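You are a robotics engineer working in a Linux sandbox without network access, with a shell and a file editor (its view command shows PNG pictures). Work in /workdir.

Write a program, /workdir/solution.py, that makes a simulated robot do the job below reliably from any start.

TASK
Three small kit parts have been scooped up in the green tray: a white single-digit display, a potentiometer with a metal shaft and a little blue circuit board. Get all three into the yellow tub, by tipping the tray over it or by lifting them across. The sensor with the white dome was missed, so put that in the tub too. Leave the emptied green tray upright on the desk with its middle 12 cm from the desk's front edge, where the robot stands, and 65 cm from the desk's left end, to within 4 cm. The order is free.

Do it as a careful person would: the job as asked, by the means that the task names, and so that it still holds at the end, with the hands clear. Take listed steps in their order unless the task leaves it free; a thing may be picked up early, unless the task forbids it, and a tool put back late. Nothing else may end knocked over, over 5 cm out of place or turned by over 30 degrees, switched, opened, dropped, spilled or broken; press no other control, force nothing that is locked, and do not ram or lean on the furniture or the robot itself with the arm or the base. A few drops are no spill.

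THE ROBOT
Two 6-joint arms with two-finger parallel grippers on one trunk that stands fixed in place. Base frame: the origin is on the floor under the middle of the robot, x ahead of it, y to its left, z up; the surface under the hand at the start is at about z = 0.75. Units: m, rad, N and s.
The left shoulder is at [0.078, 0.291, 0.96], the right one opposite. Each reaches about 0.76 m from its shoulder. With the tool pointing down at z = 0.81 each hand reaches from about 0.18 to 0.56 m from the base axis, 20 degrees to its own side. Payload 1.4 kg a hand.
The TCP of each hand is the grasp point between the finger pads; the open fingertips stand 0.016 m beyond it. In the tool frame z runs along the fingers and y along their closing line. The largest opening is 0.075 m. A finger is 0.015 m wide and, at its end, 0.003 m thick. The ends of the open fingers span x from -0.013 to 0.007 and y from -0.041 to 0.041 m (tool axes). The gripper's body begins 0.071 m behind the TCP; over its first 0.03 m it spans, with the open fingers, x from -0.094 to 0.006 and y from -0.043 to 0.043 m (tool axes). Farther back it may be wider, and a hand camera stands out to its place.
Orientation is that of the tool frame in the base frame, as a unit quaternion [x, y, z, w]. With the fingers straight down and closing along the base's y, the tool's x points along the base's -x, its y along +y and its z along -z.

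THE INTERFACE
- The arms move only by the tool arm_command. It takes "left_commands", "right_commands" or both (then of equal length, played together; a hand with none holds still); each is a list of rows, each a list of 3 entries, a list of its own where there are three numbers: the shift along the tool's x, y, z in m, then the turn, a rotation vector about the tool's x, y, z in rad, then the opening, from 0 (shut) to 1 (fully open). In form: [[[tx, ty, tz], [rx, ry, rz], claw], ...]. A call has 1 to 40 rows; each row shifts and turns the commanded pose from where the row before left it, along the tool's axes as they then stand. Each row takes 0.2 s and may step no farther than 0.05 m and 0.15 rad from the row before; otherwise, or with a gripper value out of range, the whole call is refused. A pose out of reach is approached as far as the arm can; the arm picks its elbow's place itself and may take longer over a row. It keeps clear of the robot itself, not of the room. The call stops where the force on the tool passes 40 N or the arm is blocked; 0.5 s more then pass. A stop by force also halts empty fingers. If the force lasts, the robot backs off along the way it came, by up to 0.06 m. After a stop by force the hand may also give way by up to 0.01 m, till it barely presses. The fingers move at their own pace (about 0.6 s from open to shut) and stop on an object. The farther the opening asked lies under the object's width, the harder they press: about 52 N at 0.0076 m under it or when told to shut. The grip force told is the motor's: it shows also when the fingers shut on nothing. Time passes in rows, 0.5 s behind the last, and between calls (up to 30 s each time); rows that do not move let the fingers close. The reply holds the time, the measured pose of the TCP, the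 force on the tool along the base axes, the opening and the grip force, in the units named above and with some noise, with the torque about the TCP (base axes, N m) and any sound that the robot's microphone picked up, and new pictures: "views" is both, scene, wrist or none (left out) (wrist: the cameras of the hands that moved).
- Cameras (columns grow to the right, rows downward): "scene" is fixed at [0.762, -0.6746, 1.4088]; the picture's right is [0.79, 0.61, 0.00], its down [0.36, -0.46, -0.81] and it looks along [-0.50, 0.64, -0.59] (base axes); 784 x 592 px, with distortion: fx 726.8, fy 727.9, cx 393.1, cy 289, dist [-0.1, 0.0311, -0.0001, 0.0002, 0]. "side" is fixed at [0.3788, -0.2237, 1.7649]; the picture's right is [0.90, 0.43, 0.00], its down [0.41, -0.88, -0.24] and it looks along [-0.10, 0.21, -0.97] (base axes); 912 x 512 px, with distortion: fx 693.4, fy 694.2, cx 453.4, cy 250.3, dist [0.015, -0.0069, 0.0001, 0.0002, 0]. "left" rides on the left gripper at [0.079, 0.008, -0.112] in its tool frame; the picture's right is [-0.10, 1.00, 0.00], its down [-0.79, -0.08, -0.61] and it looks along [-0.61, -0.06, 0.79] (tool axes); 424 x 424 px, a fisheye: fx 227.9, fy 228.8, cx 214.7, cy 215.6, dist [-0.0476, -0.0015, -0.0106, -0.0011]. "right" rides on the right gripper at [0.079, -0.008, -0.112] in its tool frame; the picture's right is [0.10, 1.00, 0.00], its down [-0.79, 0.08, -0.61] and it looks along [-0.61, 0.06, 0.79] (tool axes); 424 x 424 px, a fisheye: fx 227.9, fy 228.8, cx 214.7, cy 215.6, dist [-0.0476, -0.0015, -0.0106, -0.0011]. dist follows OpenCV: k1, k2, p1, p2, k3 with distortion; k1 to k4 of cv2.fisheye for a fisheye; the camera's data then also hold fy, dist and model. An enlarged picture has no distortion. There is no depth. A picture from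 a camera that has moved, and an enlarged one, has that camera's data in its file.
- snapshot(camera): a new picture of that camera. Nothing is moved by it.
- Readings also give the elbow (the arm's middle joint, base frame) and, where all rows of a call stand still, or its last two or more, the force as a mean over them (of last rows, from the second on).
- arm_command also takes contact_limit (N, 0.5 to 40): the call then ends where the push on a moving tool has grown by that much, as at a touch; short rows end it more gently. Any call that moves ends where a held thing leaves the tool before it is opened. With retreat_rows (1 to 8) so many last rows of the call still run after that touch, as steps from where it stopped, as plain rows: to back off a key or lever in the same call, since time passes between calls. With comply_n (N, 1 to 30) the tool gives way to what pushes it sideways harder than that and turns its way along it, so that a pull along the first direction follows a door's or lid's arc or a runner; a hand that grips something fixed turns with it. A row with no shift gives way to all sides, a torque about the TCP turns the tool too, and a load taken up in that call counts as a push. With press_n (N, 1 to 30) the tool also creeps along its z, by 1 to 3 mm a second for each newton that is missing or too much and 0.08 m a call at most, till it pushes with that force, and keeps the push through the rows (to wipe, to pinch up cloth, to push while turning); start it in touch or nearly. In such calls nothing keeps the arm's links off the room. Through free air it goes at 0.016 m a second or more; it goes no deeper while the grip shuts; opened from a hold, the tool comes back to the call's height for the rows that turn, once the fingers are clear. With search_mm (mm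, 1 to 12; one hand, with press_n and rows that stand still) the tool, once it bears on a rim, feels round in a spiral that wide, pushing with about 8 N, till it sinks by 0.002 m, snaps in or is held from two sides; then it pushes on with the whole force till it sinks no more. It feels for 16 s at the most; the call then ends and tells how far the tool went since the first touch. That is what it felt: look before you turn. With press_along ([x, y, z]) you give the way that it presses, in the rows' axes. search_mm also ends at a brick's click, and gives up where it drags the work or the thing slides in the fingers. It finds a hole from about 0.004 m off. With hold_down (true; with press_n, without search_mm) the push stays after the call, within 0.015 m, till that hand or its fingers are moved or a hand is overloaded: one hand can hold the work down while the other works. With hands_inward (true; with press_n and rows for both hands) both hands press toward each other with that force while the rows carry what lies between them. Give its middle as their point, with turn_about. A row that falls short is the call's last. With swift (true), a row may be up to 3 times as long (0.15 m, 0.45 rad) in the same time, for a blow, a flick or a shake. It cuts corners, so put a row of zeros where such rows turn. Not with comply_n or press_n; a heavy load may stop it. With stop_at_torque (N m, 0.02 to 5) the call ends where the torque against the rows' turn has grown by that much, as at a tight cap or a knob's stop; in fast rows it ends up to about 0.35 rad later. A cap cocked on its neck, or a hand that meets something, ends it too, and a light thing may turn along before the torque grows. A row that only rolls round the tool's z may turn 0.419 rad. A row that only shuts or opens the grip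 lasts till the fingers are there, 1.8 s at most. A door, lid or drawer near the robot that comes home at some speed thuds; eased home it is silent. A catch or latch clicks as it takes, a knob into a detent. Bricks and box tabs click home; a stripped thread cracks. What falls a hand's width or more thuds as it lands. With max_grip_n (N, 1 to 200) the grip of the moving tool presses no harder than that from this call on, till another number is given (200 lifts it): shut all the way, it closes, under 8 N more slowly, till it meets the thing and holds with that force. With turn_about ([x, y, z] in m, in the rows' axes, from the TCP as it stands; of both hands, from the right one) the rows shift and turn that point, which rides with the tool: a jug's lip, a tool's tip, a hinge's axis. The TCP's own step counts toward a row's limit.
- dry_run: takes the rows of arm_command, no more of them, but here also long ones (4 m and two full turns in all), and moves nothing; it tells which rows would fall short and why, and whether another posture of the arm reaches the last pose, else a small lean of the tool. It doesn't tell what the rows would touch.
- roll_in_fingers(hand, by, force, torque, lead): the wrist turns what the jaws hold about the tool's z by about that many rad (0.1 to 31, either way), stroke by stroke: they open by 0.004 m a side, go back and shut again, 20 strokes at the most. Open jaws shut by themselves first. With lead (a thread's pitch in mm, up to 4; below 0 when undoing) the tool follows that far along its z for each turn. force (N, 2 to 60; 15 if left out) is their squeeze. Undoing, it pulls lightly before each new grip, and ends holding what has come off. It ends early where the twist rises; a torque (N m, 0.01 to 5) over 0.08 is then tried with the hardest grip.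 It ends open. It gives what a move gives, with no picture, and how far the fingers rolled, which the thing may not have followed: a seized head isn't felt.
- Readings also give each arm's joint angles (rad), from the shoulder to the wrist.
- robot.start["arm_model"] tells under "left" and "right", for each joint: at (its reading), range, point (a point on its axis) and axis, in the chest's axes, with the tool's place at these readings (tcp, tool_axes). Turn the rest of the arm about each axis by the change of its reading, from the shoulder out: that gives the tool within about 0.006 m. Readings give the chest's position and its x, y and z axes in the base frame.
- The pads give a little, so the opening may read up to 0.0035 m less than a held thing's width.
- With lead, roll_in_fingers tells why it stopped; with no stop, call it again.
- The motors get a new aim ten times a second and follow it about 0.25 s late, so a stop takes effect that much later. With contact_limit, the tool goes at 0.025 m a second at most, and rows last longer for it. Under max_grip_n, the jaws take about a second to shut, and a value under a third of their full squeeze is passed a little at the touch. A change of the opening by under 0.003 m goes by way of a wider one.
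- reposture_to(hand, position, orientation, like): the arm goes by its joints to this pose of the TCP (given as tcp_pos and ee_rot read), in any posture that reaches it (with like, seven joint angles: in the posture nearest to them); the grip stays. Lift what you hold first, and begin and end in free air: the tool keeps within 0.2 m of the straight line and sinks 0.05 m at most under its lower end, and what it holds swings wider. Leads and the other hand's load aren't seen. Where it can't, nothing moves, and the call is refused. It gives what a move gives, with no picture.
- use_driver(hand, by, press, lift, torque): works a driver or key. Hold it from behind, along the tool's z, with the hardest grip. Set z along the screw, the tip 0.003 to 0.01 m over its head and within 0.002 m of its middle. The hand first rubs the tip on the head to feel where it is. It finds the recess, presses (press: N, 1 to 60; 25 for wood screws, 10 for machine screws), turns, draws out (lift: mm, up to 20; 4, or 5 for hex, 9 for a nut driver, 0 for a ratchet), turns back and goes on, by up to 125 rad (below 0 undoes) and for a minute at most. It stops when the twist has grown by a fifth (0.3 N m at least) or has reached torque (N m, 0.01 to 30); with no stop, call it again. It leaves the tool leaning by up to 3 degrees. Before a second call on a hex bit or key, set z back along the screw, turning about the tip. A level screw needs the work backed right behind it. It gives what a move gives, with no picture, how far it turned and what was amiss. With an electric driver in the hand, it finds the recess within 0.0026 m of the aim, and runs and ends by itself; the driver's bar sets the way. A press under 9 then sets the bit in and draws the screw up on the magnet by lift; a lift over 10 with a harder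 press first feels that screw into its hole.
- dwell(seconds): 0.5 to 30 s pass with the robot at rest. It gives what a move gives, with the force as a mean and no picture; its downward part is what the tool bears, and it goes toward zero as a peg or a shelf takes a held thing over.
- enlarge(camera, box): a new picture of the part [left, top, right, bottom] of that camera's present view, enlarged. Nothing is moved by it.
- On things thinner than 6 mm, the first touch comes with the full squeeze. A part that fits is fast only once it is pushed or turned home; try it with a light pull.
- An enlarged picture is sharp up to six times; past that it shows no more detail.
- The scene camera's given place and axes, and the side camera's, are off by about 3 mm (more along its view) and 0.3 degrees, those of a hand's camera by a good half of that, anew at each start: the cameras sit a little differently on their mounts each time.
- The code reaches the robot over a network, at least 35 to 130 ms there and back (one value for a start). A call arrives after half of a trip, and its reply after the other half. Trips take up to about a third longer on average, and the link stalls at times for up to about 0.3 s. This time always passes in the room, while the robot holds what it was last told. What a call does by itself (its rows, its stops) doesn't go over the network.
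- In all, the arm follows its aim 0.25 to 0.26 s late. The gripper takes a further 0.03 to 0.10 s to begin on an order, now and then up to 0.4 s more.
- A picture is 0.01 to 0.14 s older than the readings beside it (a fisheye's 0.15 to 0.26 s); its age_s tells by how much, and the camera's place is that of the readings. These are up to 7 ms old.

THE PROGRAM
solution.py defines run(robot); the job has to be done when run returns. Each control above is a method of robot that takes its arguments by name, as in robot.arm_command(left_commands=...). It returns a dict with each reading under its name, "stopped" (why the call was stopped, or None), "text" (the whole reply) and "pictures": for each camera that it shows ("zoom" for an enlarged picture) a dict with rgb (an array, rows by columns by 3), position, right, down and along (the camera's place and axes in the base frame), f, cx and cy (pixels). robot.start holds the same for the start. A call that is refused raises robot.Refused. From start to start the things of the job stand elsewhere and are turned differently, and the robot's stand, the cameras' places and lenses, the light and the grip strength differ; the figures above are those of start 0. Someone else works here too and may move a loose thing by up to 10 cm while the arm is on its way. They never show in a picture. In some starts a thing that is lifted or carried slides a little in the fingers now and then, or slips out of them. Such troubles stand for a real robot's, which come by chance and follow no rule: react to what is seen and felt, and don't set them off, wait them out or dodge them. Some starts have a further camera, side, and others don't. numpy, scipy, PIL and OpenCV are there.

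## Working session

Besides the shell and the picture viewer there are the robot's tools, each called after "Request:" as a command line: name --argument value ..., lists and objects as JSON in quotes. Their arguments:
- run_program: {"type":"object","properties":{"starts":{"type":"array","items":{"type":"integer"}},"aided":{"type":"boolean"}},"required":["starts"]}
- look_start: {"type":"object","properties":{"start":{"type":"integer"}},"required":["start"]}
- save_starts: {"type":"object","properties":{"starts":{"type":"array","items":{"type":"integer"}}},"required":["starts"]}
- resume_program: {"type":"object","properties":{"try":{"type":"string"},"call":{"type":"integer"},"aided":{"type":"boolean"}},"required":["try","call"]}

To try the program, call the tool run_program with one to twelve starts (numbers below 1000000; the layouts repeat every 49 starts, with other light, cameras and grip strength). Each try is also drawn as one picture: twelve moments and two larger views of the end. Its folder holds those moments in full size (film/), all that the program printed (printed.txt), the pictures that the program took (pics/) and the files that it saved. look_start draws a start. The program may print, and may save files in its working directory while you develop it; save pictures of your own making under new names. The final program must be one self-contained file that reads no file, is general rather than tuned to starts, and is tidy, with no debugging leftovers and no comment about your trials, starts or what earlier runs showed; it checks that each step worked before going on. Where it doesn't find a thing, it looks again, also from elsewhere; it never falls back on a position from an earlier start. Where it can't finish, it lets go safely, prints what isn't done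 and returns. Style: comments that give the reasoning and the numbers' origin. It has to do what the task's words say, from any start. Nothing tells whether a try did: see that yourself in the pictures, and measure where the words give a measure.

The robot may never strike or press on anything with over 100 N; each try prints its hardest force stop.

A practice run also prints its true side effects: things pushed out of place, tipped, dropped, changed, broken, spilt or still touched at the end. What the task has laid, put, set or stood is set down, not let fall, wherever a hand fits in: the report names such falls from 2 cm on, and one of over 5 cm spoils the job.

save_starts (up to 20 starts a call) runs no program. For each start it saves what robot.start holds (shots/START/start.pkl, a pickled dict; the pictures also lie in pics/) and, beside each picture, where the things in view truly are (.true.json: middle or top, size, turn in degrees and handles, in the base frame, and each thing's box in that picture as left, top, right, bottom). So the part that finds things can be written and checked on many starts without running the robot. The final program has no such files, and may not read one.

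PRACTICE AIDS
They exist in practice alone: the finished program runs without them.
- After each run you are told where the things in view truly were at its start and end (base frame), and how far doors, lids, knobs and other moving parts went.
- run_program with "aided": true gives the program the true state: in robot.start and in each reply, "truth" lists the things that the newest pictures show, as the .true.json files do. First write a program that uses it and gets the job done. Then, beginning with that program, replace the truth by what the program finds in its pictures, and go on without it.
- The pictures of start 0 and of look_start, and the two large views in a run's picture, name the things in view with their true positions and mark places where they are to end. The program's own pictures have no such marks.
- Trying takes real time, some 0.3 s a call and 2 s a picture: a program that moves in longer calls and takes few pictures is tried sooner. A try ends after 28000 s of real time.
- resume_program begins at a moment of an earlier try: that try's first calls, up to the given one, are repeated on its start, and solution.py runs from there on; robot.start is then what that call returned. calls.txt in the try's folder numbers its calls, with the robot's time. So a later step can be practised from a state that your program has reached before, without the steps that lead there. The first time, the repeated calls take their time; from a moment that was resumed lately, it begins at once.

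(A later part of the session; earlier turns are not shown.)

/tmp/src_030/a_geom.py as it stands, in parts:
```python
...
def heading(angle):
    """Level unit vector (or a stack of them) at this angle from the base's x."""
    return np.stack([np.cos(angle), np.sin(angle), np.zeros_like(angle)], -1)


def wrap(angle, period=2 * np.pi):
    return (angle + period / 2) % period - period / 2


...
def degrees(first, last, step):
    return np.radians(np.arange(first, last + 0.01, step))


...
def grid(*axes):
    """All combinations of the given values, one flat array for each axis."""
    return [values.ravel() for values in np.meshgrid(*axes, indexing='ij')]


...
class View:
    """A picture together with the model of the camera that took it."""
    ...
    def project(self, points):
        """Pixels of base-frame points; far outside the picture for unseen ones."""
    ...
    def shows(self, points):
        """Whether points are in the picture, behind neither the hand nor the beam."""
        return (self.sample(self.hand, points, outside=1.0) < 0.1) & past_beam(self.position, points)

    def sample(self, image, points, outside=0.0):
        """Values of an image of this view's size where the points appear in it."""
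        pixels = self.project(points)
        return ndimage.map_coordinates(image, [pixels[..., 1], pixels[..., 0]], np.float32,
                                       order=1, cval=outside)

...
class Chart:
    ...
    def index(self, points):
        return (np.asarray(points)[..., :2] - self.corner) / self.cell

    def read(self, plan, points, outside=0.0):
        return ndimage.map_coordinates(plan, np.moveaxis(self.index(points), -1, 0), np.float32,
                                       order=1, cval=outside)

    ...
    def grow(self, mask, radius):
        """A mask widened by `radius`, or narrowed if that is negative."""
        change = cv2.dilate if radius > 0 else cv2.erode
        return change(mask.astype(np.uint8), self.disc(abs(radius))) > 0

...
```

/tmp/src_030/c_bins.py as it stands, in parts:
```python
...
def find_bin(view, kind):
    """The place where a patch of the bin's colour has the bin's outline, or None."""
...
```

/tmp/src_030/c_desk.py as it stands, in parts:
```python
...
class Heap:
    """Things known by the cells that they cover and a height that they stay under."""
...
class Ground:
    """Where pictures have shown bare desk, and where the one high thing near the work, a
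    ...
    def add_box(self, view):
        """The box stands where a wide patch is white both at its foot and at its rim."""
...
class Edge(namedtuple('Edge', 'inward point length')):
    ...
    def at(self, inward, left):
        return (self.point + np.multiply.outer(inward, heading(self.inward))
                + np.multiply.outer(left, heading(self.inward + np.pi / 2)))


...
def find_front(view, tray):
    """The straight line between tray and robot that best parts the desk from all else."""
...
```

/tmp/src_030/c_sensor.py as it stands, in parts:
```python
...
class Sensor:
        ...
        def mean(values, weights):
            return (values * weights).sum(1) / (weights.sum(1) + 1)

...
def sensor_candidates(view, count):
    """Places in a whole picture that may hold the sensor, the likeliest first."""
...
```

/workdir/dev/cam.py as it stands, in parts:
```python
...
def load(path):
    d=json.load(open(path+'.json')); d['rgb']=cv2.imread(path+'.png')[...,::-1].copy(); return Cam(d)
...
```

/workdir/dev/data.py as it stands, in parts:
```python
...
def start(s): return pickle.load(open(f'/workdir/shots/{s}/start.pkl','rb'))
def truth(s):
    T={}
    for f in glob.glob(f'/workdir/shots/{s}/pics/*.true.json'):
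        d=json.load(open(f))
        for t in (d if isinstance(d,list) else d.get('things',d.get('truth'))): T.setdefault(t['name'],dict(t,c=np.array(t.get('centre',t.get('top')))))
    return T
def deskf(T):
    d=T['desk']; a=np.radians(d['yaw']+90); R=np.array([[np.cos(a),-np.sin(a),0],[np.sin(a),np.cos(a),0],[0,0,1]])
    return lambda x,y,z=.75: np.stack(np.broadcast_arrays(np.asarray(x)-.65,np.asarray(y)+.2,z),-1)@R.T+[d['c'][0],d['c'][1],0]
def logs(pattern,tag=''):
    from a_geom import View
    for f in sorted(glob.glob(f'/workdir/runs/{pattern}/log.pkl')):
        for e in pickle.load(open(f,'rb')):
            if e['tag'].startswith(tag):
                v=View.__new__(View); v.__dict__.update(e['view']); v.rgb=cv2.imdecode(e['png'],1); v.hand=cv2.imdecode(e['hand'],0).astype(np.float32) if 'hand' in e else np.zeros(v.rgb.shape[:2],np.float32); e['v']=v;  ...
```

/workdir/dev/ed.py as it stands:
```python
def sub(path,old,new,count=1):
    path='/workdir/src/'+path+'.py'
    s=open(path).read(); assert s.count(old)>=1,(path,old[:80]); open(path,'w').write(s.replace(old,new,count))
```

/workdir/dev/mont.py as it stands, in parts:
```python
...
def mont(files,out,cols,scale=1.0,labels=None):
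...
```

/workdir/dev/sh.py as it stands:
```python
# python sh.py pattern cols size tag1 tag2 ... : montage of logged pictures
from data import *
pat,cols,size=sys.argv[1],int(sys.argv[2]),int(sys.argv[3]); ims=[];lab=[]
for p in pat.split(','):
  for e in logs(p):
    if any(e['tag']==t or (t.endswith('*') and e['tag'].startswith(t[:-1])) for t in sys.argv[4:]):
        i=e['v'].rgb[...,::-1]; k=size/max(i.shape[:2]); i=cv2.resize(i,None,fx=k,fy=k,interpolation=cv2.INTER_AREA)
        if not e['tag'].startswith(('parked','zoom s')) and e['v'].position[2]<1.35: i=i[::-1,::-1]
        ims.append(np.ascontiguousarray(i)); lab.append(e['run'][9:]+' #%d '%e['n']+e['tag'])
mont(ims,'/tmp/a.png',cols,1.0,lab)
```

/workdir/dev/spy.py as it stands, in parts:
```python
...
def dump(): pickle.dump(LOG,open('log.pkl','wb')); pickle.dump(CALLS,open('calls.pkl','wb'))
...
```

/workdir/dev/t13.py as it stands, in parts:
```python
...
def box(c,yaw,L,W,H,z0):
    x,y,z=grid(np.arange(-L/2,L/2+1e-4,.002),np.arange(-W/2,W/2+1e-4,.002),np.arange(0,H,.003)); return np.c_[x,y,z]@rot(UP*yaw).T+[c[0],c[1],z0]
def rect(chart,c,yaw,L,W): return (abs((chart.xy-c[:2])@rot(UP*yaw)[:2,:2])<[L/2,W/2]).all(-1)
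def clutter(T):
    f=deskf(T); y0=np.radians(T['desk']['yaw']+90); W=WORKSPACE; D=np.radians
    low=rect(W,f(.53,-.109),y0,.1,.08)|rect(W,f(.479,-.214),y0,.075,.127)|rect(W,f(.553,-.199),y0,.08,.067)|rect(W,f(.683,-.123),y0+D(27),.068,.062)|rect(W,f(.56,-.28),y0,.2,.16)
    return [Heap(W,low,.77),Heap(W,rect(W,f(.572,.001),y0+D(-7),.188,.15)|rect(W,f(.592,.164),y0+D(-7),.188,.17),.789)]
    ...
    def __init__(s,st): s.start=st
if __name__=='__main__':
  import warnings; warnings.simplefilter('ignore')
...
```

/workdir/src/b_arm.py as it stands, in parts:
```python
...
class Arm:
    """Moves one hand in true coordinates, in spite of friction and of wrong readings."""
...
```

Request:
run_program --starts '[987,988,1003]' --aided true

```text
start 987: the program ran to its end; ended at 163 s after 97 calls; force stops 0; side effects: none; picture: runs/031_start987/film.png
truly, at the start (base frame, m): motion sensor middle [0.719, -0.107, 0.764], turned -34.0 degrees; spent cell tub top [0.389, -0.068, 0.752], turned 174.0 degrees; motor driver board middle [0.537, 0.1, 0.76], turned -90.0 degrees; single-digit display middle [0.475, 0.097, 0.759], turned -90.0 degrees; potentiometer middle [0.506, 0.105, 0.762], turned -90.0 degrees; parts tray middle [0.492, 0.11, 0.763], turned 0.0 degrees; desk middle [0.75, -0.2, 0.375], turned -90.0 degrees; potentiometer shaft middle [0.518, 0.1, 0.762], turned to 0.0 degrees (shut 0.0, open 300.0); spent cell tub middle [0.389, -0.068, 0.775], turned 174.0 degrees; remote three key middle [0.611, -0.352, 0.759], slid to -0.0 (shut 0.0, open 0.0); remote six key middle [0.609, -0.342, 0.759], slid to -0.0 (shut 0.0, open 0.0); remote right key middle [0.615, -0.37, 0.759], slid to -0.0 (shut 0.0, open 0.0); remote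 nine key middle [0.606, -0.332, 0.759], slid to -0.0 (shut 0.0, open 0.0); remote hash key middle [0.604, -0.323, 0.759], slid to -0.0 (shut 0.0, open 0.0); remote down key middle [0.623, -0.359, 0.759], slid to -0.0 (shut 0.0, open 0.0); remote two key middle [0.621, -0.35, 0.759], slid to -0.0 (shut 0.0, open 0.0)
truly, at the end (base frame, m): motion sensor middle [0.728, -0.105, 0.767], turned -37.0 degrees; spent cell tub top [0.389, -0.068, 0.752], turned 174.0 degrees; motor driver board middle [0.537, 0.1, 0.76], turned -90.0 degrees; single-digit display middle [0.475, 0.097, 0.759], turned -90.0 degrees; potentiometer middle [0.506, 0.105, 0.762], turned -90.0 degrees; parts tray middle [0.492, 0.11, 0.763], turned 0.0 degrees; desk middle [0.75, -0.2, 0.375], turned -90.0 degrees
truly, parts that move: potentiometer shaft turns from 0 (shut) to 300 (open) degrees: 0 at the start, 0 to 0 on the way, 0 at the end; remote three key slides from 0 (shut) to 0 (open) mm: -0 at the start, -0 to -0 on the way, -0 at the end; remote six key slides from 0 (shut) to 0 (open) mm: -0 at the start, -0 to -0 on the way, -0 at the end; remote right key slides from 0 (shut) to 0 (open) mm: -0 at the start, -0 to -0 on the way, -0 at the end; remote nine key slides from 0 (shut) to 0 (open) mm: -0 at the start, -0 to -0 on the way, -0 at the end; remote hash key slides from 0 (shut) to 0 (open) mm: -0 at the start, -0 to -0 on the way, -0 at the end; remote down key slides from 0 (shut) to 0 (open) mm: -0 at the start, -0 to -0 on the way, -0 at the end; remote two key slides from 0 (shut) to 0 (open) mm: -0 at the start, -0 to -0 on the way, -0 at the end
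  9.4 y  32 t 52 r -11 err [-0.7 -1.1 -0.2] T0.07 w24.2 [-1.  0. 78.] y-38.0 t12 carried w24.2 back [5. 0. 0.] y-37.0 t0
  9.8 y  29 t 52 r -10 err [ 1.5  0.1 -0.4] T0.18 w24.5 [ 2. -2. 89.] y-39.0 t4 carried w24.5 back [9. 2. 3.] y-37.0 t20
Trouble the sensor is not where it seemed to be

start 988: the program ran to its end; ended at 90 s after 49 calls; force stops 0; side effects: none; picture: runs/031_start988/film.png
truly, at the start (base frame, m): motion sensor middle [0.719, -0.007, 0.764], turned -34.0 degrees; spent cell tub top [0.374, 0.068, 0.752], turned 136.0 degrees; motor driver board middle [0.537, 0.2, 0.76], turned -90.0 degrees; single-digit display middle [0.475, 0.197, 0.759], turned -90.0 degrees; potentiometer middle [0.506, 0.205, 0.762], turned -90.0 degrees; parts tray middle [0.493, 0.21, 0.763], turned 0.0 degrees; desk middle [0.75, -0.1, 0.375], turned -90.0 degrees; spent cell tub middle [0.374, 0.068, 0.775], turned 136.0 degrees; fan rig switch middle [0.599, -0.57, 0.779], slid to 0.0 (shut 0.0, open 0.008); remote right key middle [0.615, -0.27, 0.759], slid to -0.0 (shut 0.0, open 0.0); remote three key middle [0.611, -0.252, 0.759], slid to -0.0 (shut 0.0, open 0.0); remote six key middle [0.609, -0.242, 0.759], slid to -0.0 (shut 0.0, open 0.0); remote nine key middle [0.606, -0.232, 0.759], slid to -0.0 (shut 0.0, open 0.0); remote up key middle [0.629, -0.278, 0.759], slid to -0.0 (shut 0.0, open 0.0); remote ok key middle [0.626, -0.268, 0.759], slid to -0.0 (shut 0.0, open 0.0); remote hash key middle [0.604, -0.223, 0.759], slid to -0.0 (shut 0.0, open 0.0)
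truly, at the end (base frame, m): motion sensor middle [0.388, 0.146, 0.761], turned 81.0 degrees; spent cell tub top [0.374, 0.068, 0.752], turned 136.0 degrees; motor driver board middle [0.537, 0.2, 0.76], turned -90.0 degrees; single-digit display middle [0.475, 0.197, 0.759], turned -90.0 degrees; potentiometer middle [0.506, 0.205, 0.762], turned -90.0 degrees; parts tray middle [0.493, 0.21, 0.763], turned 0.0 degrees; desk middle [0.75, -0.1, 0.375], turned -90.0 degrees; fan rig switch middle [0.599, -0.57, 0.779], slid to 0.0 (shut 0.0, open 0.008); speed knob middle [0.595, -0.656, 0.782], turned to 0.0 degrees (shut 0.0, open 270.0)
truly, parts that move: fan rig switch slides from 0 (shut) to 8 (open) mm: 0 at the start, 0 to 0 on the way, 0 at the end; remote right key slides from 0 (shut) to 0 (open) mm: -0 at the start, -0 to -0 on the way, -0 at the end; remote three key slides from 0 (shut) to 0 (open) mm: -0 at the start, -0 to -0 on the way, -0 at the end; remote six key slides from 0 (shut) to 0 (open) mm: -0 at the start, -0 to -0 on the way, -0 at the end; remote nine key slides from 0 (shut) to 0 (open) mm: -0 at the start, -0 to -0 on the way, -0 at the end; remote up key slides from 0 (shut) to 0 (open) mm: -0 at the start, -0 to -0 on the way, -0 at the end; remote ok key slides from 0 (shut) to 0 (open) mm: -0 at the start, -0 to -0 on the way, -0 at the end; remote hash key slides from 0 (shut) to 0 (open) mm: -0 at the start, -0 to -0 on the way, -0 at the end
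 24.1 y  15 t 58 r -27 err [-0.4  1.  -0.9] T0.10 w24.5 [-5. -5. 70.] y-35.0 t5 carried w24.5 Trouble the right arm was stopped: stopped in row 9 (right hand): the held thing left the tool; the commanded pose is now the measured one
Trouble the sensor is not where it seemed to be

start 1003: the program ran to its end; ended at 165 s after 99 calls; force stops 0; side effects: none; picture: runs/031_start1003/film.png
truly, at the start (base frame, m): motion sensor middle [0.719, -0.007, 0.764], turned -34.0 degrees; spent cell tub top [0.344, 0.012, 0.752], turned -16.0 degrees; motor driver board middle [0.537, 0.2, 0.76], turned -90.0 degrees; single-digit display middle [0.475, 0.197, 0.759], turned -90.0 degrees; potentiometer middle [0.506, 0.205, 0.762], turned -90.0 degrees; parts tray middle [0.493, 0.21, 0.763], turned 0.0 degrees; desk middle [0.75, -0.1, 0.375], turned -90.0 degrees; spent cell tub middle [0.344, 0.012, 0.775], turned -16.0 degrees; fan rig switch middle [0.599, -0.57, 0.779], slid to 0.0 (shut 0.0, open 0.008); remote right key middle [0.615, -0.27, 0.759], slid to -0.0 (shut 0.0, open 0.0); remote three key middle [0.611, -0.252, 0.759], slid to -0.0 (shut 0.0, open 0.0); remote six key middle [0.609, -0.242, 0.759], slid to -0.0 (shut 0.0, open 0.0); remote nine key middle [0.606, -0.232, 0.759], slid to -0.0 (shut 0.0, open 0.0); remote hash key middle [0.604, -0.223, 0.759], slid to -0.0 (shut 0.0, open 0.0); remote down key middle [0.624, -0.259, 0.759], slid to -0.0 (shut 0.0, open 0.0); remote two key middle [0.621, -0.25, 0.759], slid to -0.0 (shut 0.0, open 0.0)
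truly, at the end (base frame, m): motion sensor middle [0.741, 0.002, 0.764], turned -7.0 degrees; spent cell tub top [0.344, 0.012, 0.752], turned -16.0 degrees; motor driver board middle [0.537, 0.2, 0.76], turned -90.0 degrees; single-digit display middle [0.475, 0.197, 0.759], turned -90.0 degrees; potentiometer middle [0.506, 0.205, 0.762], turned -90.0 degrees; parts tray middle [0.493, 0.21, 0.763], turned 0.0 degrees; desk middle [0.75, -0.1, 0.375], turned -90.0 degrees; fan rig switch middle [0.599, -0.57, 0.779], slid to 0.0 (shut 0.0, open 0.008); speed knob middle [0.595, -0.656, 0.782], turned to 0.0 degrees (shut 0.0, open 270.0)
truly, parts that move: fan rig switch slides from 0 (shut) to 8 (open) mm: 0 at the start, 0 to 0 on the way, 0 at the end; remote right key slides from 0 (shut) to 0 (open) mm: -0 at the start, -0 to -0 on the way, -0 at the end; remote three key slides from 0 (shut) to 0 (open) mm: -0 at the start, -0 to -0 on the way, -0 at the end; remote six key slides from 0 (shut) to 0 (open) mm: -0 at the start, -0 to -0 on the way, -0 at the end; remote nine key slides from 0 (shut) to 0 (open) mm: -0 at the start, -0 to -0 on the way, -0 at the end; remote hash key slides from 0 (shut) to 0 (open) mm: -0 at the start, -0 to -0 on the way, -0 at the end; remote down key slides from 0 (shut) to 0 (open) mm: -0 at the start, -0 to -0 on the way, -0 at the end; remote two key slides from 0 (shut) to 0 (open) mm: -0 at the start, -0 to -0 on the way, -0 at the end
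 22.5 y  14 t 57 r -26 err [ 0.8  1.2 -0.8] T0.19 w25.9 [-5. -5. 80.] y-35.0 t0 carried w25.9 back [ 2. -3.  0.] y-35.0 t0
 23.2 y  14 t 57 r -27 err [0.3 1.3 0.4] T0.04 w25.9 [-5. -8. 70.] y-35.0 t0 carried w25.9 back [ 7. -3.  0.] y-27.0 t0
 26.2 y  17 t 59 r -32 err [ 0.4 -0.5  1.2] T0.03 Trouble the fingers caught nothing
```

Request:
save_starts --starts '[100,101,102,103,104,105,106,107,108,109,110,111,112,113,114,115,116,117,118,119]'

```text
shots/100: start.pkl, pics/000_scene.true.json, pics/000_right.true.json, pics/000_left.true.json, pics/000_side.true.json
shots/101: start.pkl, pics/000_scene.true.json, pics/000_right.true.json, pics/000_left.true.json, pics/000_side.true.json
shots/102: start.pkl, pics/000_scene.true.json, pics/000_right.true.json, pics/000_left.true.json, pics/000_side.true.json
shots/103: start.pkl, pics/000_scene.true.json, pics/000_right.true.json, pics/000_left.true.json, pics/000_side.true.json
shots/104: start.pkl, pics/000_scene.true.json, pics/000_right.true.json, pics/000_left.true.json, pics/000_side.true.json
shots/105: start.pkl, pics/000_scene.true.json, pics/000_right.true.json, pics/000_left.true.json, pics/000_side.true.json
shots/106: start.pkl, pics/000_scene.true.json, pics/000_right.true.json, pics/000_left.true.json, pics/000_side.true.json
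shots/107: start.pkl, pics/000_scene.true.json, pics/000_right.true.json, pics/000_left.true.json, pics/000_side.true.json
shots/108: start.pkl, pics/000_scene.true.json, pics/000_right.true.json, pics/000_left.true.json, pics/000_side.true.json
shots/109: start.pkl, pics/000_scene.true.json, pics/000_right.true.json, pics/000_left.true.json, pics/000_side.true.json
shots/110: start.pkl, pics/000_scene.true.json, pics/000_right.true.json, pics/000_left.true.json, pics/000_side.true.json
shots/111: start.pkl, pics/000_scene.true.json, pics/000_right.true.json, pics/000_left.true.json, pics/000_side.true.json
shots/112: start.pkl, pics/000_scene.true.json, pics/000_right.true.json, pics/000_left.true.json, pics/000_side.true.json
shots/113: start.pkl, pics/000_scene.true.json, pics/000_right.true.json, pics/000_left.true.json, pics/000_side.true.json
shots/114: start.pkl, pics/000_scene.true.json, pics/000_right.true.json, pics/000_left.true.json, pics/000_side.true.json
shots/115: start.pkl, pics/000_scene.true.json, pics/000_right.true.json, pics/000_left.true.json, pics/000_side.true.json
shots/116: start.pkl, pics/000_scene.true.json, pics/000_right.true.json, pics/000_left.true.json, pics/000_side.true.json
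shots/117: start.pkl, pics/000_scene.true.json, pics/000_right.true.json, pics/000_left.true.json, pics/000_side.true.json
shots/118: start.pkl, pics/000_scene.true.json, pics/000_right.true.json, pics/000_left.true.json, pics/000_side.true.json
shots/119: start.pkl, pics/000_scene.true.json, pics/000_right.true.json, pics/000_left.true.json, pics/000_side.true.json
```

Request:
save_starts --starts '[120,121,122,123,124,125,126,127,128,129,130,131,132,133,134,135,136,137,138,139]'

```text
shots/120: start.pkl, pics/000_scene.true.json, pics/000_right.true.json, pics/000_left.true.json, pics/000_side.true.json
shots/121: start.pkl, pics/000_scene.true.json, pics/000_right.true.json, pics/000_left.true.json, pics/000_side.true.json
shots/122: start.pkl, pics/000_scene.true.json, pics/000_right.true.json, pics/000_left.true.json, pics/000_side.true.json
shots/123: start.pkl, pics/000_scene.true.json, pics/000_right.true.json, pics/000_left.true.json, pics/000_side.true.json
shots/124: start.pkl, pics/000_scene.true.json, pics/000_right.true.json, pics/000_left.true.json, pics/000_side.true.json
shots/125: start.pkl, pics/000_scene.true.json, pics/000_right.true.json, pics/000_left.true.json, pics/000_side.true.json
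shots/126: start.pkl, pics/000_scene.true.json, pics/000_right.true.json, pics/000_left.true.json, pics/000_side.true.json
shots/127: start.pkl, pics/000_scene.true.json, pics/000_right.true.json, pics/000_left.true.json, pics/000_side.true.json
shots/128: start.pkl, pics/000_scene.true.json, pics/000_right.true.json, pics/000_left.true.json, pics/000_side.true.json
shots/129: start.pkl, pics/000_scene.true.json, pics/000_right.true.json, pics/000_left.true.json, pics/000_side.true.json
shots/130: start.pkl, pics/000_scene.true.json, pics/000_right.true.json, pics/000_left.true.json, pics/000_side.true.json
shots/131: start.pkl, pics/000_scene.true.json, pics/000_right.true.json, pics/000_left.true.json, pics/000_side.true.json
shots/132: start.pkl, pics/000_scene.true.json, pics/000_right.true.json, pics/000_left.true.json, pics/000_side.true.json
shots/133: start.pkl, pics/000_scene.true.json, pics/000_right.true.json, pics/000_left.true.json, pics/000_side.true.json
shots/134: start.pkl, pics/000_scene.true.json, pics/000_right.true.json, pics/000_left.true.json, pics/000_side.true.json
shots/135: start.pkl, pics/000_scene.true.json, pics/000_right.true.json, pics/000_left.true.json, pics/000_side.true.json
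shots/136: start.pkl, pics/000_scene.true.json, pics/000_right.true.json, pics/000_left.true.json, pics/000_side.true.json
shots/137: start.pkl, pics/000_scene.true.json, pics/000_right.true.json, pics/000_left.true.json, pics/000_side.true.json
shots/138: start.pkl, pics/000_scene.true.json, pics/000_right.true.json, pics/000_left.true.json, pics/000_side.true.json
shots/139: start.pkl, pics/000_scene.true.json, pics/000_right.true.json, pics/000_left.true.json, pics/000_side.true.json
```

Request:
save_starts --starts '[140,141,142,143,144,145,146,147,148,149,150,151,152,153,154,155,156,157,1006,1025]'

```text
shots/140: start.pkl, pics/000_scene.true.json, pics/000_right.true.json, pics/000_left.true.json, pics/000_side.true.json
shots/141: start.pkl, pics/000_scene.true.json, pics/000_right.true.json, pics/000_left.true.json, pics/000_side.true.json
shots/142: start.pkl, pics/000_scene.true.json, pics/000_right.true.json, pics/000_left.true.json, pics/000_side.true.json
shots/143: start.pkl, pics/000_scene.true.json, pics/000_right.true.json, pics/000_left.true.json, pics/000_side.true.json
shots/144: start.pkl, pics/000_scene.true.json, pics/000_right.true.json, pics/000_left.true.json, pics/000_side.true.json
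shots/145: start.pkl, pics/000_scene.true.json, pics/000_right.true.json, pics/000_left.true.json, pics/000_side.true.json
shots/146: start.pkl, pics/000_scene.true.json, pics/000_right.true.json, pics/000_left.true.json, pics/000_side.true.json
shots/147: start.pkl, pics/000_scene.true.json, pics/000_right.true.json, pics/000_left.true.json, pics/000_side.true.json
shots/148: start.pkl, pics/000_scene.true.json, pics/000_right.true.json, pics/000_left.true.json, pics/000_side.true.json
shots/149: start.pkl, pics/000_scene.true.json, pics/000_right.true.json, pics/000_left.true.json, pics/000_side.true.json
shots/150: start.pkl, pics/000_scene.true.json, pics/000_right.true.json, pics/000_left.true.json, pics/000_side.true.json
shots/151: start.pkl, pics/000_scene.true.json, pics/000_right.true.json, pics/000_left.true.json, pics/000_side.true.json
shots/152: start.pkl, pics/000_scene.true.json, pics/000_right.true.json, pics/000_left.true.json, pics/000_side.true.json
shots/153: start.pkl, pics/000_scene.true.json, pics/000_right.true.json, pics/000_left.true.json, pics/000_side.true.json
shots/154: start.pkl, pics/000_scene.true.json, pics/000_right.true.json, pics/000_left.true.json, pics/000_side.true.json
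shots/155: start.pkl, pics/000_scene.true.json, pics/000_right.true.json, pics/000_left.true.json, pics/000_side.true.json
shots/156: start.pkl, pics/000_scene.true.json, pics/000_right.true.json, pics/000_left.true.json, pics/000_side.true.json
shots/157: start.pkl, pics/000_scene.true.json, pics/000_right.true.json, pics/000_left.true.json, pics/000_side.true.json
shots/1006: start.pkl, pics/000_scene.true.json, pics/000_right.true.json, pics/000_left.true.json, pics/000_side.true.json
shots/1025: start.pkl, pics/000_scene.true.json, pics/000_right.true.json, pics/000_left.true.json, pics/000_side.true.json
```

```bash
cd /workdir/dev; cat > t69.py <<'E'
from data import *
from d_plan import *
import os,warnings; warnings.simplefilter('ignore')
SS=sorted(int(x) for x in os.listdir('/workdir/shots'))
R={}
for s in SS:
    st=start(s);T=truth(s);f=deskf(T)
    tray=Bin(TRAY,T['parts tray']['c'],np.radians(T['parts tray']['yaw'])); tub=Bin(TUB,T['spent cell tub']['c'],np.radians(T['spent cell tub']['yaw']))
    for cam,p in st['pictures'].items():
        v=View(p); c=v.colours
        def med(pts,k):
            ok=v.shows(pts)
            if ok.mean()<.6: return
            a=[np.median(v.sample(im,pts[ok])) for im in (c.red,c.blue,c.light)]
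            R.setdefault((k,cam if cam in('scene','side') else 'hand'),[]).append(a+[s])
        x,y=grid(np.arange(-.003,.0031,.001),np.arange(-.003,.0031,.001))
        med(f(.619+x,-.107+y,.768),'dome')
        x,y=grid(np.arange(.18,.3,.01),np.arange(-.3,.3,.01)); med(f(x,y),'wood')
        x,y=grid(np.arange(-.05,.05,.004),np.arange(-.03,.03,.004)); med(tray.middle+np.c_[x,y,0*x-.01]@tray.axes.T,'tray')
        x,y=grid(np.arange(-.025,.025,.004),np.arange(-.025,.025,.004)); med(tub.middle+np.c_[x,y,0*x-.005]@tub.axes.T,'tub')
        x,y=grid(np.arange(-.04,.04,.004),np.arange(-.03,.03,.004)); med(f(.58+x,.0+y,.76),'box')
        if cam in('left','right'):
            a=Arm(R_(st),cam) if 0 else None
            pl=np.array(st[cam+'_tcp_pos']); ax=Rotation.from_quat(st[cam+'_ee_rot']).as_matrix()
            x,z,y=grid([-.004,-.008,-.012],np.arange(-.04,-.005,.004),[-.0375,.0375]); pts=pl+np.c_[x,y,z]@ax.T
            R.setdefault(('finger','hand'),[]).append([np.median(v.sample(im,pts)) for im in (c.red,c.blue,c.light)]+[s])
pickle.dump(R,open('/tmp/col.pkl','wb'))
for k,a in sorted(R.items()):
    a=np.array(a); print(k,len(a),*[n+' '+str(np.percentile(a[:,i],[0,3,50,97,100]).round(2 if i<2 else 0)) for i,n in enumerate(('red','blue','light'))])
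E
python t69.py; python sh.py 028_start1006 3 520 'sensor' 'parked scene' 'wide right'; cut -c1-200 ../runs/028_start1006/notes.txt | head -30
```

```text
('box', 'hand') 239 red [-0.06 -0.02  0.05  0.19  0.29] blue [-0.43 -0.33 -0.08  0.01  0.06] light [ 17.  23. 145. 212. 227.]
('box', 'scene') 120 red [-0.08 -0.03  0.04  0.1   0.14] blue [-0.17 -0.12 -0.06 -0.    0.01] light [120. 130. 155. 191. 237.]
('box', 'side') 120 red [-0.08  0.    0.04  0.1   0.11] blue [-0.2  -0.13 -0.08 -0.03 -0.02] light [ 68. 134. 165. 198. 215.]
('dome', 'hand') 238 red [-0.14 -0.06  0.07  0.2   0.23] blue [-0.37 -0.33 -0.18 -0.01  0.07] light [ 15.  20.  34. 156. 208.]
('dome', 'scene') 120 red [-0.12 -0.07 -0.    0.06  0.1 ] blue [-0.21 -0.18 -0.07 -0.02  0.02] light [114. 135. 197. 243. 255.]
('dome', 'side') 120 red [-0.15 -0.04  0.    0.06  0.08] blue [-0.19 -0.18 -0.09 -0.03  0.02] light [136. 142. 196. 235. 253.]
('finger', 'hand') 240 red [-0.08  0.    0.07  0.17  0.36] blue [-0.38 -0.27 -0.14 -0.05 -0.02] light [21. 26. 36. 51. 60.]
('tray', 'hand') 235 red [-0.52 -0.43 -0.22  0.09  0.35] blue [-1.84 -0.52 -0.37 -0.24 -0.17] light [ 21.  31.  66.  96. 110.]
('tray', 'scene') 120 red [-0.58 -0.47 -0.36 -0.2  -0.17] blue [-0.53 -0.51 -0.44 -0.34 -0.23] light [ 52.  56.  67.  84. 100.]
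('tray', 'side') 120 red [-0.34 -0.33 -0.26 -0.19 -0.13] blue [-0.5  -0.47 -0.41 -0.34 -0.32] light [57. 64. 75. 91. 95.]
('tub', 'hand') 215 red [-0.29  0.22  0.4   0.5   0.61] blue [-3.08 -2.86 -2.21 -0.4  -0.32] light [ 51.  58.  82. 117. 144.]
('tub', 'scene') 120 red [0.25 0.34 0.41 0.48 0.51] blue [-3.24 -3.05 -2.64 -1.38 -1.12] light [ 59.  64.  91. 115. 133.]
('tub', 'side') 120 red [0.07 0.31 0.37 0.44 0.48] blue [-1.81 -1.48 -1.07 -0.87 -0.14] light [ 57.  86. 114. 142. 148.]
('wood', 'hand') 189 red [0.18 0.24 0.3  0.37 0.48] blue [-0.54 -0.46 -0.38 -0.31 -0.29] light [ 57.  73.  90. 117. 132.]
('wood', 'scene') 120 red [0.21 0.23 0.32 0.39 0.45] blue [-0.51 -0.49 -0.41 -0.32 -0.3 ] light [ 64.  68.  83. 103. 115.]
('wood', 'side') 116 red [0.18 0.24 0.29 0.37 0.39] blue [-0.49 -0.44 -0.38 -0.32 -0.31] light [ 71.  73.  88. 105. 111.]
  6.7 #5 survey [-3.6  4. ] 0.2 [-2.8  4.2] -0.1
 10.4 #6   fingers 0.075 0.0749
 11.5 #8   eye right True [-2.2 -1.3  0.5]
 17.9 #11 inspect right yellow tub [-2.6  4.6] -0.2 [-0.1  0.   0.  -0.1 -1.7 -0.9] [-2. -2. -1.]
 24.7 #17 survey [-3.6  4.1] 0.2 [-2.9  4.1] -0.1
 24.7 #18   fit_sensor [ 0.716  -0.05    0.7623] 0.84
 39.6 #21   fit_sensor [ 0.7169 -0.0521  0.7623] 0.34
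 39.6 #21 TROUBLE sight_sensor the sensor is not where it seemed to be
 39.6 #21 == recover
 45.9 #25 survey [-3.6  4. ] 0.3 [-2.9  3.9] -0.1
```

View /tmp/a.png

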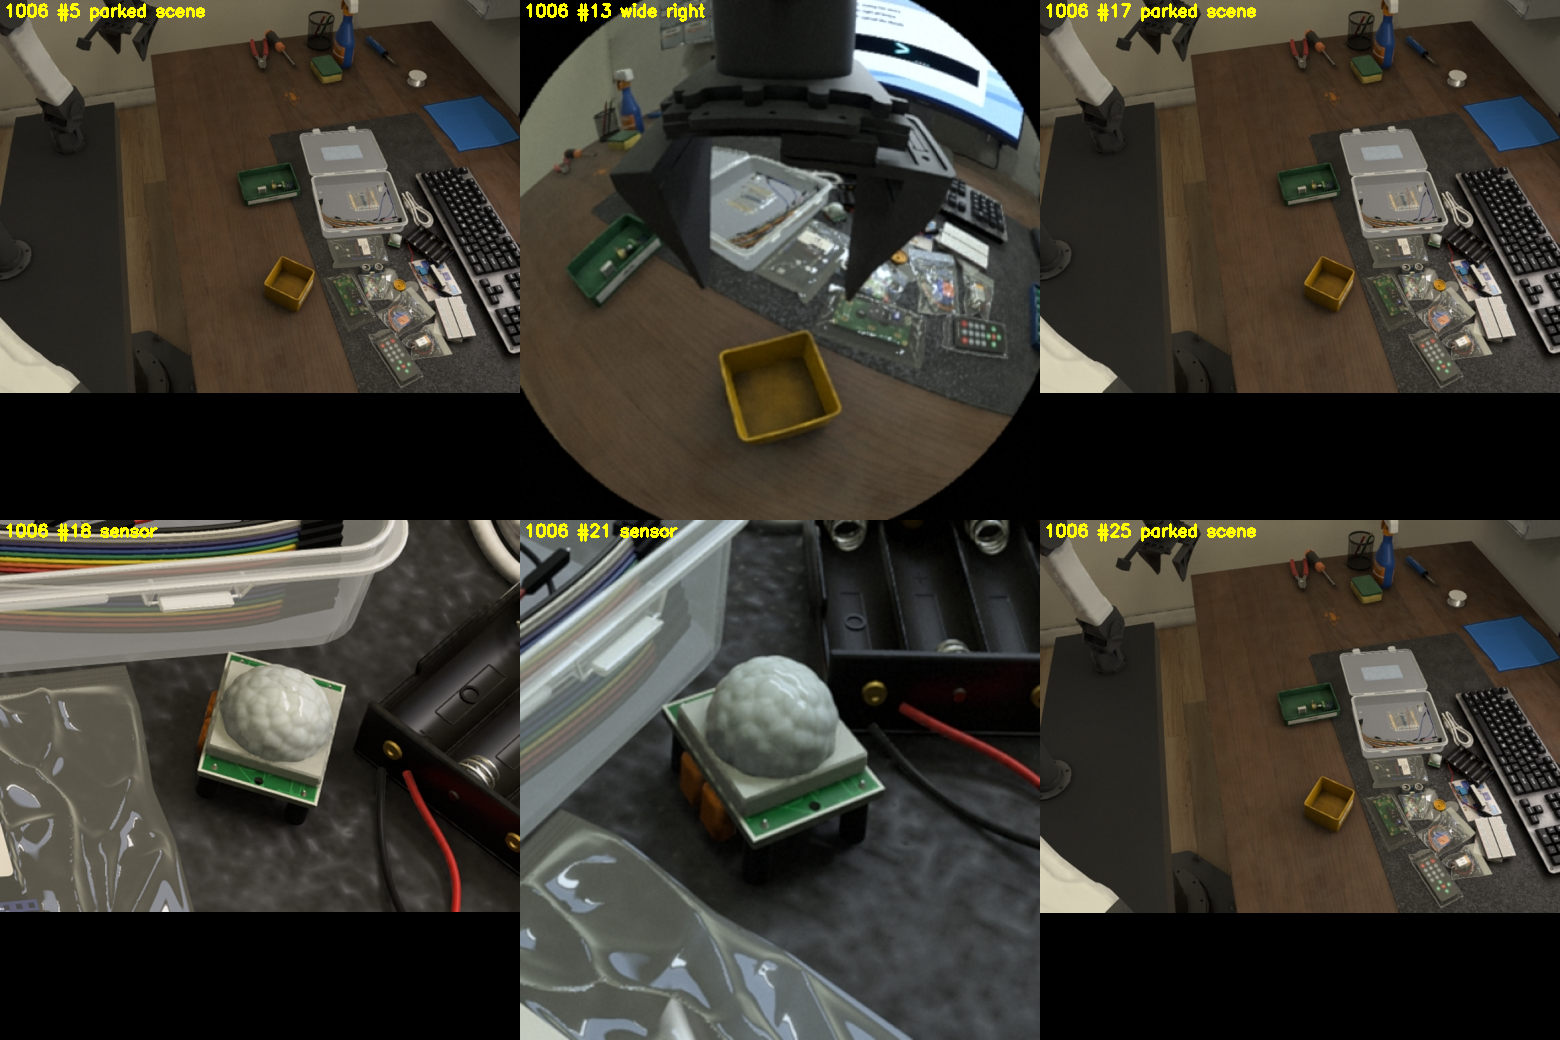

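```bash
cd /workdir/dev; cat > t70.py <<'E'
from data import *
from d_plan import *
import os,warnings; warnings.simplefilter('ignore')
R=pickle.load(open('/tmp/col.pkl','rb'))
SS=sorted(int(x) for x in os.listdir('/workdir/shots'))
E={}
for s in SS:
    st=start(s)
    for cam in('scene','side'):
        v=View(st['pictures'][cam]); c=v.colours
        pts=WORKSPACE.at(DESK)[::2,::2].reshape(-1,3); pts=pts[v.shows(pts)]
        r,b,l=[v.sample(im,pts) for im in(c.red,c.blue,c.light)]
        w=(r>.14)&(r<.55)&(b<-.22)&(b>-.65)&(l>40)
        g=(abs(r-.04)<.22)&(abs(b+.08)<.22)&(l>110)&(l<240)
        E[s,cam]=[np.median(r[w]),np.median(b[w]),np.median(r[g]),np.median(b[g])]
for cam in('scene','side'):
  for k in('dome','tray','wood','box','tub'):
    a=np.array(R[k,cam]); e=np.array([E[int(s),cam] for s in a[:,3]])
    print(cam,k,'raw sd',a[:,:2].std(0).round(3),'wood',(a[:,:2]-e[:,:2]).std(0).round(3),'grey',(a[:,:2]-e[:,2:]).std(0).round(3),np.percentile(a[:,0]-e[:,2],[0,50,100]).round(2),np.percentile(a[:,1]-e[:,3],[0,50,100]).round(2))
# zooms of sensor from runs
for e in logs('*','sensor'):
    v=e['v']; t=e['T'].get('motion sensor')
    if t is None or np.linalg.norm(t['c'][:2]-e['near'][:2])>.008: continue
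    c=v.colours; x,y=grid(np.arange(-.003,.0031,.001),np.arange(-.003,.0031,.001)); p=np.c_[e['near'][0]+x,e['near'][1]+y,0*x+.769]
    a=[np.median(v.sample(im,p)) for im in(c.red,c.blue,c.light)]
    g=(abs(c.red-.04)<.22)&(abs(c.blue+.08)<.22)&(c.light>60)&(c.light<240)
    E.setdefault('z',[]).append(a+[np.median(c.red[g]),np.median(c.blue[g]),v.position[2]<1.2])
a=np.array(E['z'],float); a=a[a[:,5]>0]; print(len(a)); print(np.percentile(np.c_[a[:,:3],a[:,:2]-a[:,3:5]],[0,3,50,97,100],axis=0).round(2))
E
python t70.py
```

```text
scene dome raw sd [0.034 0.043] wood [0.028 0.056] grey [0.02 0.04] [-0.09 -0.04  0.01] [-0.12  0.01  0.14]
scene tray raw sd [0.072 0.048] wood [0.07  0.028] grey [0.064 0.039] [-0.53 -0.41 -0.24] [-0.42 -0.37 -0.1 ]
scene wood raw sd [0.042 0.043] wood [0.015 0.02 ] grey [0.017 0.032] [0.18 0.29 0.31] [-0.41 -0.34 -0.18]
scene box raw sd [0.036 0.032] wood [0.012 0.025] grey [0.006 0.02 ] [-0.05 -0.    0.01] [-0.02  0.02  0.17]
scene tub raw sd [0.043 0.448] wood [0.033 0.442] grey [0.028 0.443] [0.27 0.37 0.43] [-3.15 -2.57 -1.08]
side dome raw sd [0.029 0.04 ] wood [0.021 0.046] grey [0.015 0.036] [-0.08 -0.04  0.  ] [-0.11 -0.01  0.06]
side tray raw sd [0.039 0.035] wood [0.039 0.017] grey [0.032 0.025] [-0.38 -0.31 -0.21] [-0.36 -0.32 -0.24]
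side wood raw sd [0.036 0.035] wood [0.014 0.015] grey [0.016 0.025] [0.14 0.26 0.29] [-0.34 -0.3  -0.21]
side box raw sd [0.028 0.03 ] wood [0.012 0.025] grey [0.006 0.023] [-0.02  0.    0.03] [-0.11  0.    0.07]
side tub raw sd [0.047 0.182] wood [0.032 0.169] grey [0.032 0.177] [0.03 0.33 0.37] [-1.72 -0.98 -0.1 ]Traceback (most recent call last):
  File "/workdir/dev/t70.py", line 21, in <module>
    for e in logs('*','sensor'):
             ~~~~^^^^^^^^^^^^^^
  File "/workdir/dev/data.py", line 19, in logs
    if e['tag'].startswith(tag):
       ~^^^^^^^
TypeError: string indices must be integers, not 'str'
```

```bash
cd /workdir/dev; sed -i "s/logs('\*','sensor')/logs('0[23]*','sensor')/" t70.py; python t70.py | tail -7; ls ../runs | head -40 | tr '\n' ' '
```

```text
side tub raw sd [0.047 0.182] wood [0.032 0.169] grey [0.032 0.177] [0.03 0.33 0.37] [-1.72 -0.98 -0.1 ]
81
[[ -0.08  -0.48  17.73  -0.07  -0.42]
 [ -0.05  -0.22  72.32  -0.06  -0.13]
 [  0.03  -0.12 133.06  -0.03  -0.02]
 [  0.09  -0.04 217.07   0.01   0.04]
 [  0.37  -0.   226.78   0.32   0.06]]
004_start0 005_start0 005_start7 006_start0 007_start0 008_start14 008_start8 009_start0 009_start3 009_start5 010_start0 010_start6 010_start8 011_start0 011_start3 011_start6 012_start0 012_start8 013_start0 013_start8 014_start1 014_start11 014_start23 014_start7 014_start8 015_start23 016_start11 016_start23 016_start7 016_start8 017_start7 018_start7 019_start25 019_start26 019_start32 019_start7 020_start0 020_start12 020_start14 020_start20 
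```

```bash
cd /workdir/dev; python - <<'E'
from ed import sub
sub('a_geom','''        # (red, blue) is near (-0.3, -0.4) on the tray, (0.4, -1 or less) on the tub,
        # (0.3, -0.4) on wood and (0.05, -0.1) on grey things, each give or take 0.1.
        # The limits lie between these.''','''        # (red, blue) is near (-0.3, -0.4) on the tray, (0.4, -1 or less) on the tub,
        # (0.3, -0.4) on wood and (0, -0.1) on white things, each give or take 0.13.
        # The limits lie between these.''')
sub('a_geom','self.grey = (abs(self.red - 0.04) < 0.12) & (abs(self.blue + 0.08) < 0.2)','self.grey = (abs(self.red) < 0.17) & (abs(self.blue + 0.09) < 0.2)')
E
cat > t71.py <<'E'
from t13 import *
import os,warnings; warnings.simplefilter('ignore')
from multiprocessing import Pool
SS=sorted(int(x) for x in os.listdir('/workdir/shots'))
def one(s):
    st=start(s);T=truth(s);f=deskf(T); y0=np.radians(T['desk']['yaw']+90); out=[]
    for cam in('scene','side'):
        v=View(st['pictures'][cam]); row=[]
        for k,n in((TRAY,'parts tray'),(TUB,'spent cell tub')):
            b=find_bin(v,k); row.append(np.linalg.norm((b.middle-T[n]['c'])[:2])*1000 if b else -1)
        c=sensor_candidates(v,6); d=[np.linalg.norm((p-f(.619,-.107))[:2])<.014 for p in c]; row.append(d.index(True) if any(d) else -1)
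        G=Ground(); G.add(v); G.add_box(v); true=clutter(T); box=rect(WORKSPACE,f(.572,.001),y0+np.radians(-7),.188,.15)
        allbox=true[1].level<0; got=(G.box>0)&~G.bare
        row+=[(got&box).sum()/box.sum(),(got&~WORKSPACE.grow(allbox,.012)).sum()*.09, (G.bare&((true[0].level<0)|allbox)).sum()*.09]
        row.append(1000*WORKSPACE.read(Heap(WORKSPACE,got,1).level,f(.619,-.107)[None])[0])
        tray=Bin(TRAY,T['parts tray']['c'],0); e=find_front(v,tray); row+=[e.length,1000*(e.point-f(.16,0))@heading(y0),np.degrees(wrap(e.inward-y0))]
        out.append([s,cam=='side']+row)
    return out
if __name__=='__main__':
    with Pool(2) as p: A=np.array(sum(p.map(one,SS),[]),float)
    np.save('/tmp/t71.npy',A)
    N='tray tub rank boxcover boxextra barewrong boxdist frontlen frontoff frontang'.split()
    for side in(0,1):
        B=A[A[:,1]==side]; print('side' if side else 'scene')
        for i,n in enumerate(N): print('  ',n,np.percentile(B[:,2+i],[0,2,10,50,90,98,100]).round(2))
        print('  no tray',B[(B[:,2]<0)|(B[:,2]>15),0].astype(int),'no tub',B[(B[:,3]<0)|(B[:,3]>15),0].astype(int),'no sensor',B[B[:,4]<0,0].astype(int),'box poor',B[B[:,5]<.7,0].astype(int),'extra',B[B[:,6]>20,0].astype(int),'near',B[B[:,8]<14,0].astype(int))
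E
time python t71.py
```

```text
Still running in the background as job /tmp/bash_jobs.1000/8d461a8ddbd8 (pid 9371).
```

```bash
cat /tmp/bash_jobs.1000/8d461a8ddbd8/stdout /tmp/bash_jobs.1000/8d461a8ddbd8/stderr
```

```text
scene
   tray [  0.5    0.73   1.98   5.17   9.52  12.84 914.91]
   tub [ 0.5   1.12  2.06  5.09  9.04 11.05 14.21]
   rank [-1.   -1.   -1.    0.    2.    4.62  5.  ]
   boxcover [0.4  0.86 0.94 0.97 0.99 1.   1.  ]
   boxextra [  0.     0.     0.     0.    43.68 461.84 876.6 ]
   barewrong [ 0.    0.    0.    0.    0.    2.73 43.47]
   boxdist [ 4.58  8.73 12.3  20.38 30.06 35.46 79.26]
   frontlen [0.13 0.24 0.35 0.71 1.03 1.08 1.12]
   frontoff [-209.9    -6.99   -4.      2.81   11.01   18.01   89.35]
   frontang [-4.   -1.   -0.5   0.    0.5  14.85 37.5 ]
  no tray [120] no tub [] no sensor [   6   14   18   21   22   29   30   31   32   33   36   39   41   43   46   47   49   55   57   59  101  103  104  112  118  124  129  131  134  135  136  137  138  139  142  153 1025] box poor [ 30 136] extra [   7    9   20   28   38   41   45   51   58  118  119  126  131  139  143  145  154 1006] near [   6   17   18   21   24   29   31   32   40   57  104  112  118  119  128  131  134  149  153 1025]
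side
   tray [-1.    0.86  1.8   4.03  7.91  9.65 10.4 ]
   tub [-1.    0.5   1.41  2.92  5.04  6.98  9.66]
   rank [-1.  0.  0.  0.  0.  1.  3.]
   boxcover [0.36 0.54 0.95 0.98 1.   1.   1.  ]
   boxextra [   0.      0.      0.    131.8   710.59 1051.61 1119.15]
   barewrong [0.   0.   0.   0.   0.   0.   0.27]
   boxdist [  9.53  12.59  15.84  22.3   28.38  69.01 119.48]
   frontlen [0.09 0.11 0.17 0.5  0.75 0.86 0.89]
   frontoff [-339.91   -6.99   -1.09    2.    150.38  185.1   208.19]
   frontang [-75.   -67.24 -51.5    0.     0.5   39.55  74.  ]
  no tray [150] no tub [104] no sensor [36] box poor [ 14  18  33  35 131 139] extra [   1    2    4    5    7   11   12   15   16   17   18   19   20   21   24   26   28   29   31   32   33   35   36   37   39   40   42   44   46   47   48   49   50   51   56   58   59  100  101
  103  105  107  108  109  111  113  115  116  117  119  121  122  123  125  126  128  129  131  133  134  135  136  140  141  142  143  144  145  146  147  148  149  150  151  152  154  155  156
 1006 1025] near [ 13  41 112 122 123 132]

real	19m3.943s
user	36m43.959s
sys	0m12.265s
```

```bash
cd /workdir/dev; cat > t72.py <<'E'
from t13 import *
ims=[];lab=[]
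for s in map(int,sys.argv[2:]):
    st=start(s);T=truth(s);f=deskf(T); v=View(st['pictures'][sys.argv[1]]); u=v.project(f(.619,-.107,.765)).astype(int)
    im=cv2.copyMakeBorder(v.rgb[...,::-1],60,60,60,60,0)[u[1]+20:u[1]+100,u[0]+20:u[0]+100]
    ims.append(cv2.resize(im,(200,200),interpolation=cv2.INTER_CUBIC)); lab.append('%d L%d'%(s,s%49))
mont(ims,'/tmp/a.png',8,1.0,lab)
E
python t72.py scene 6 14 18 21 22 29 30 31 32 33 36 39 41 43 46 47 49 55 57 59 101 103 104 112 118 124 129 131 134 135 136 137 138 139 142 153 1025
```

```text
(no output)
```

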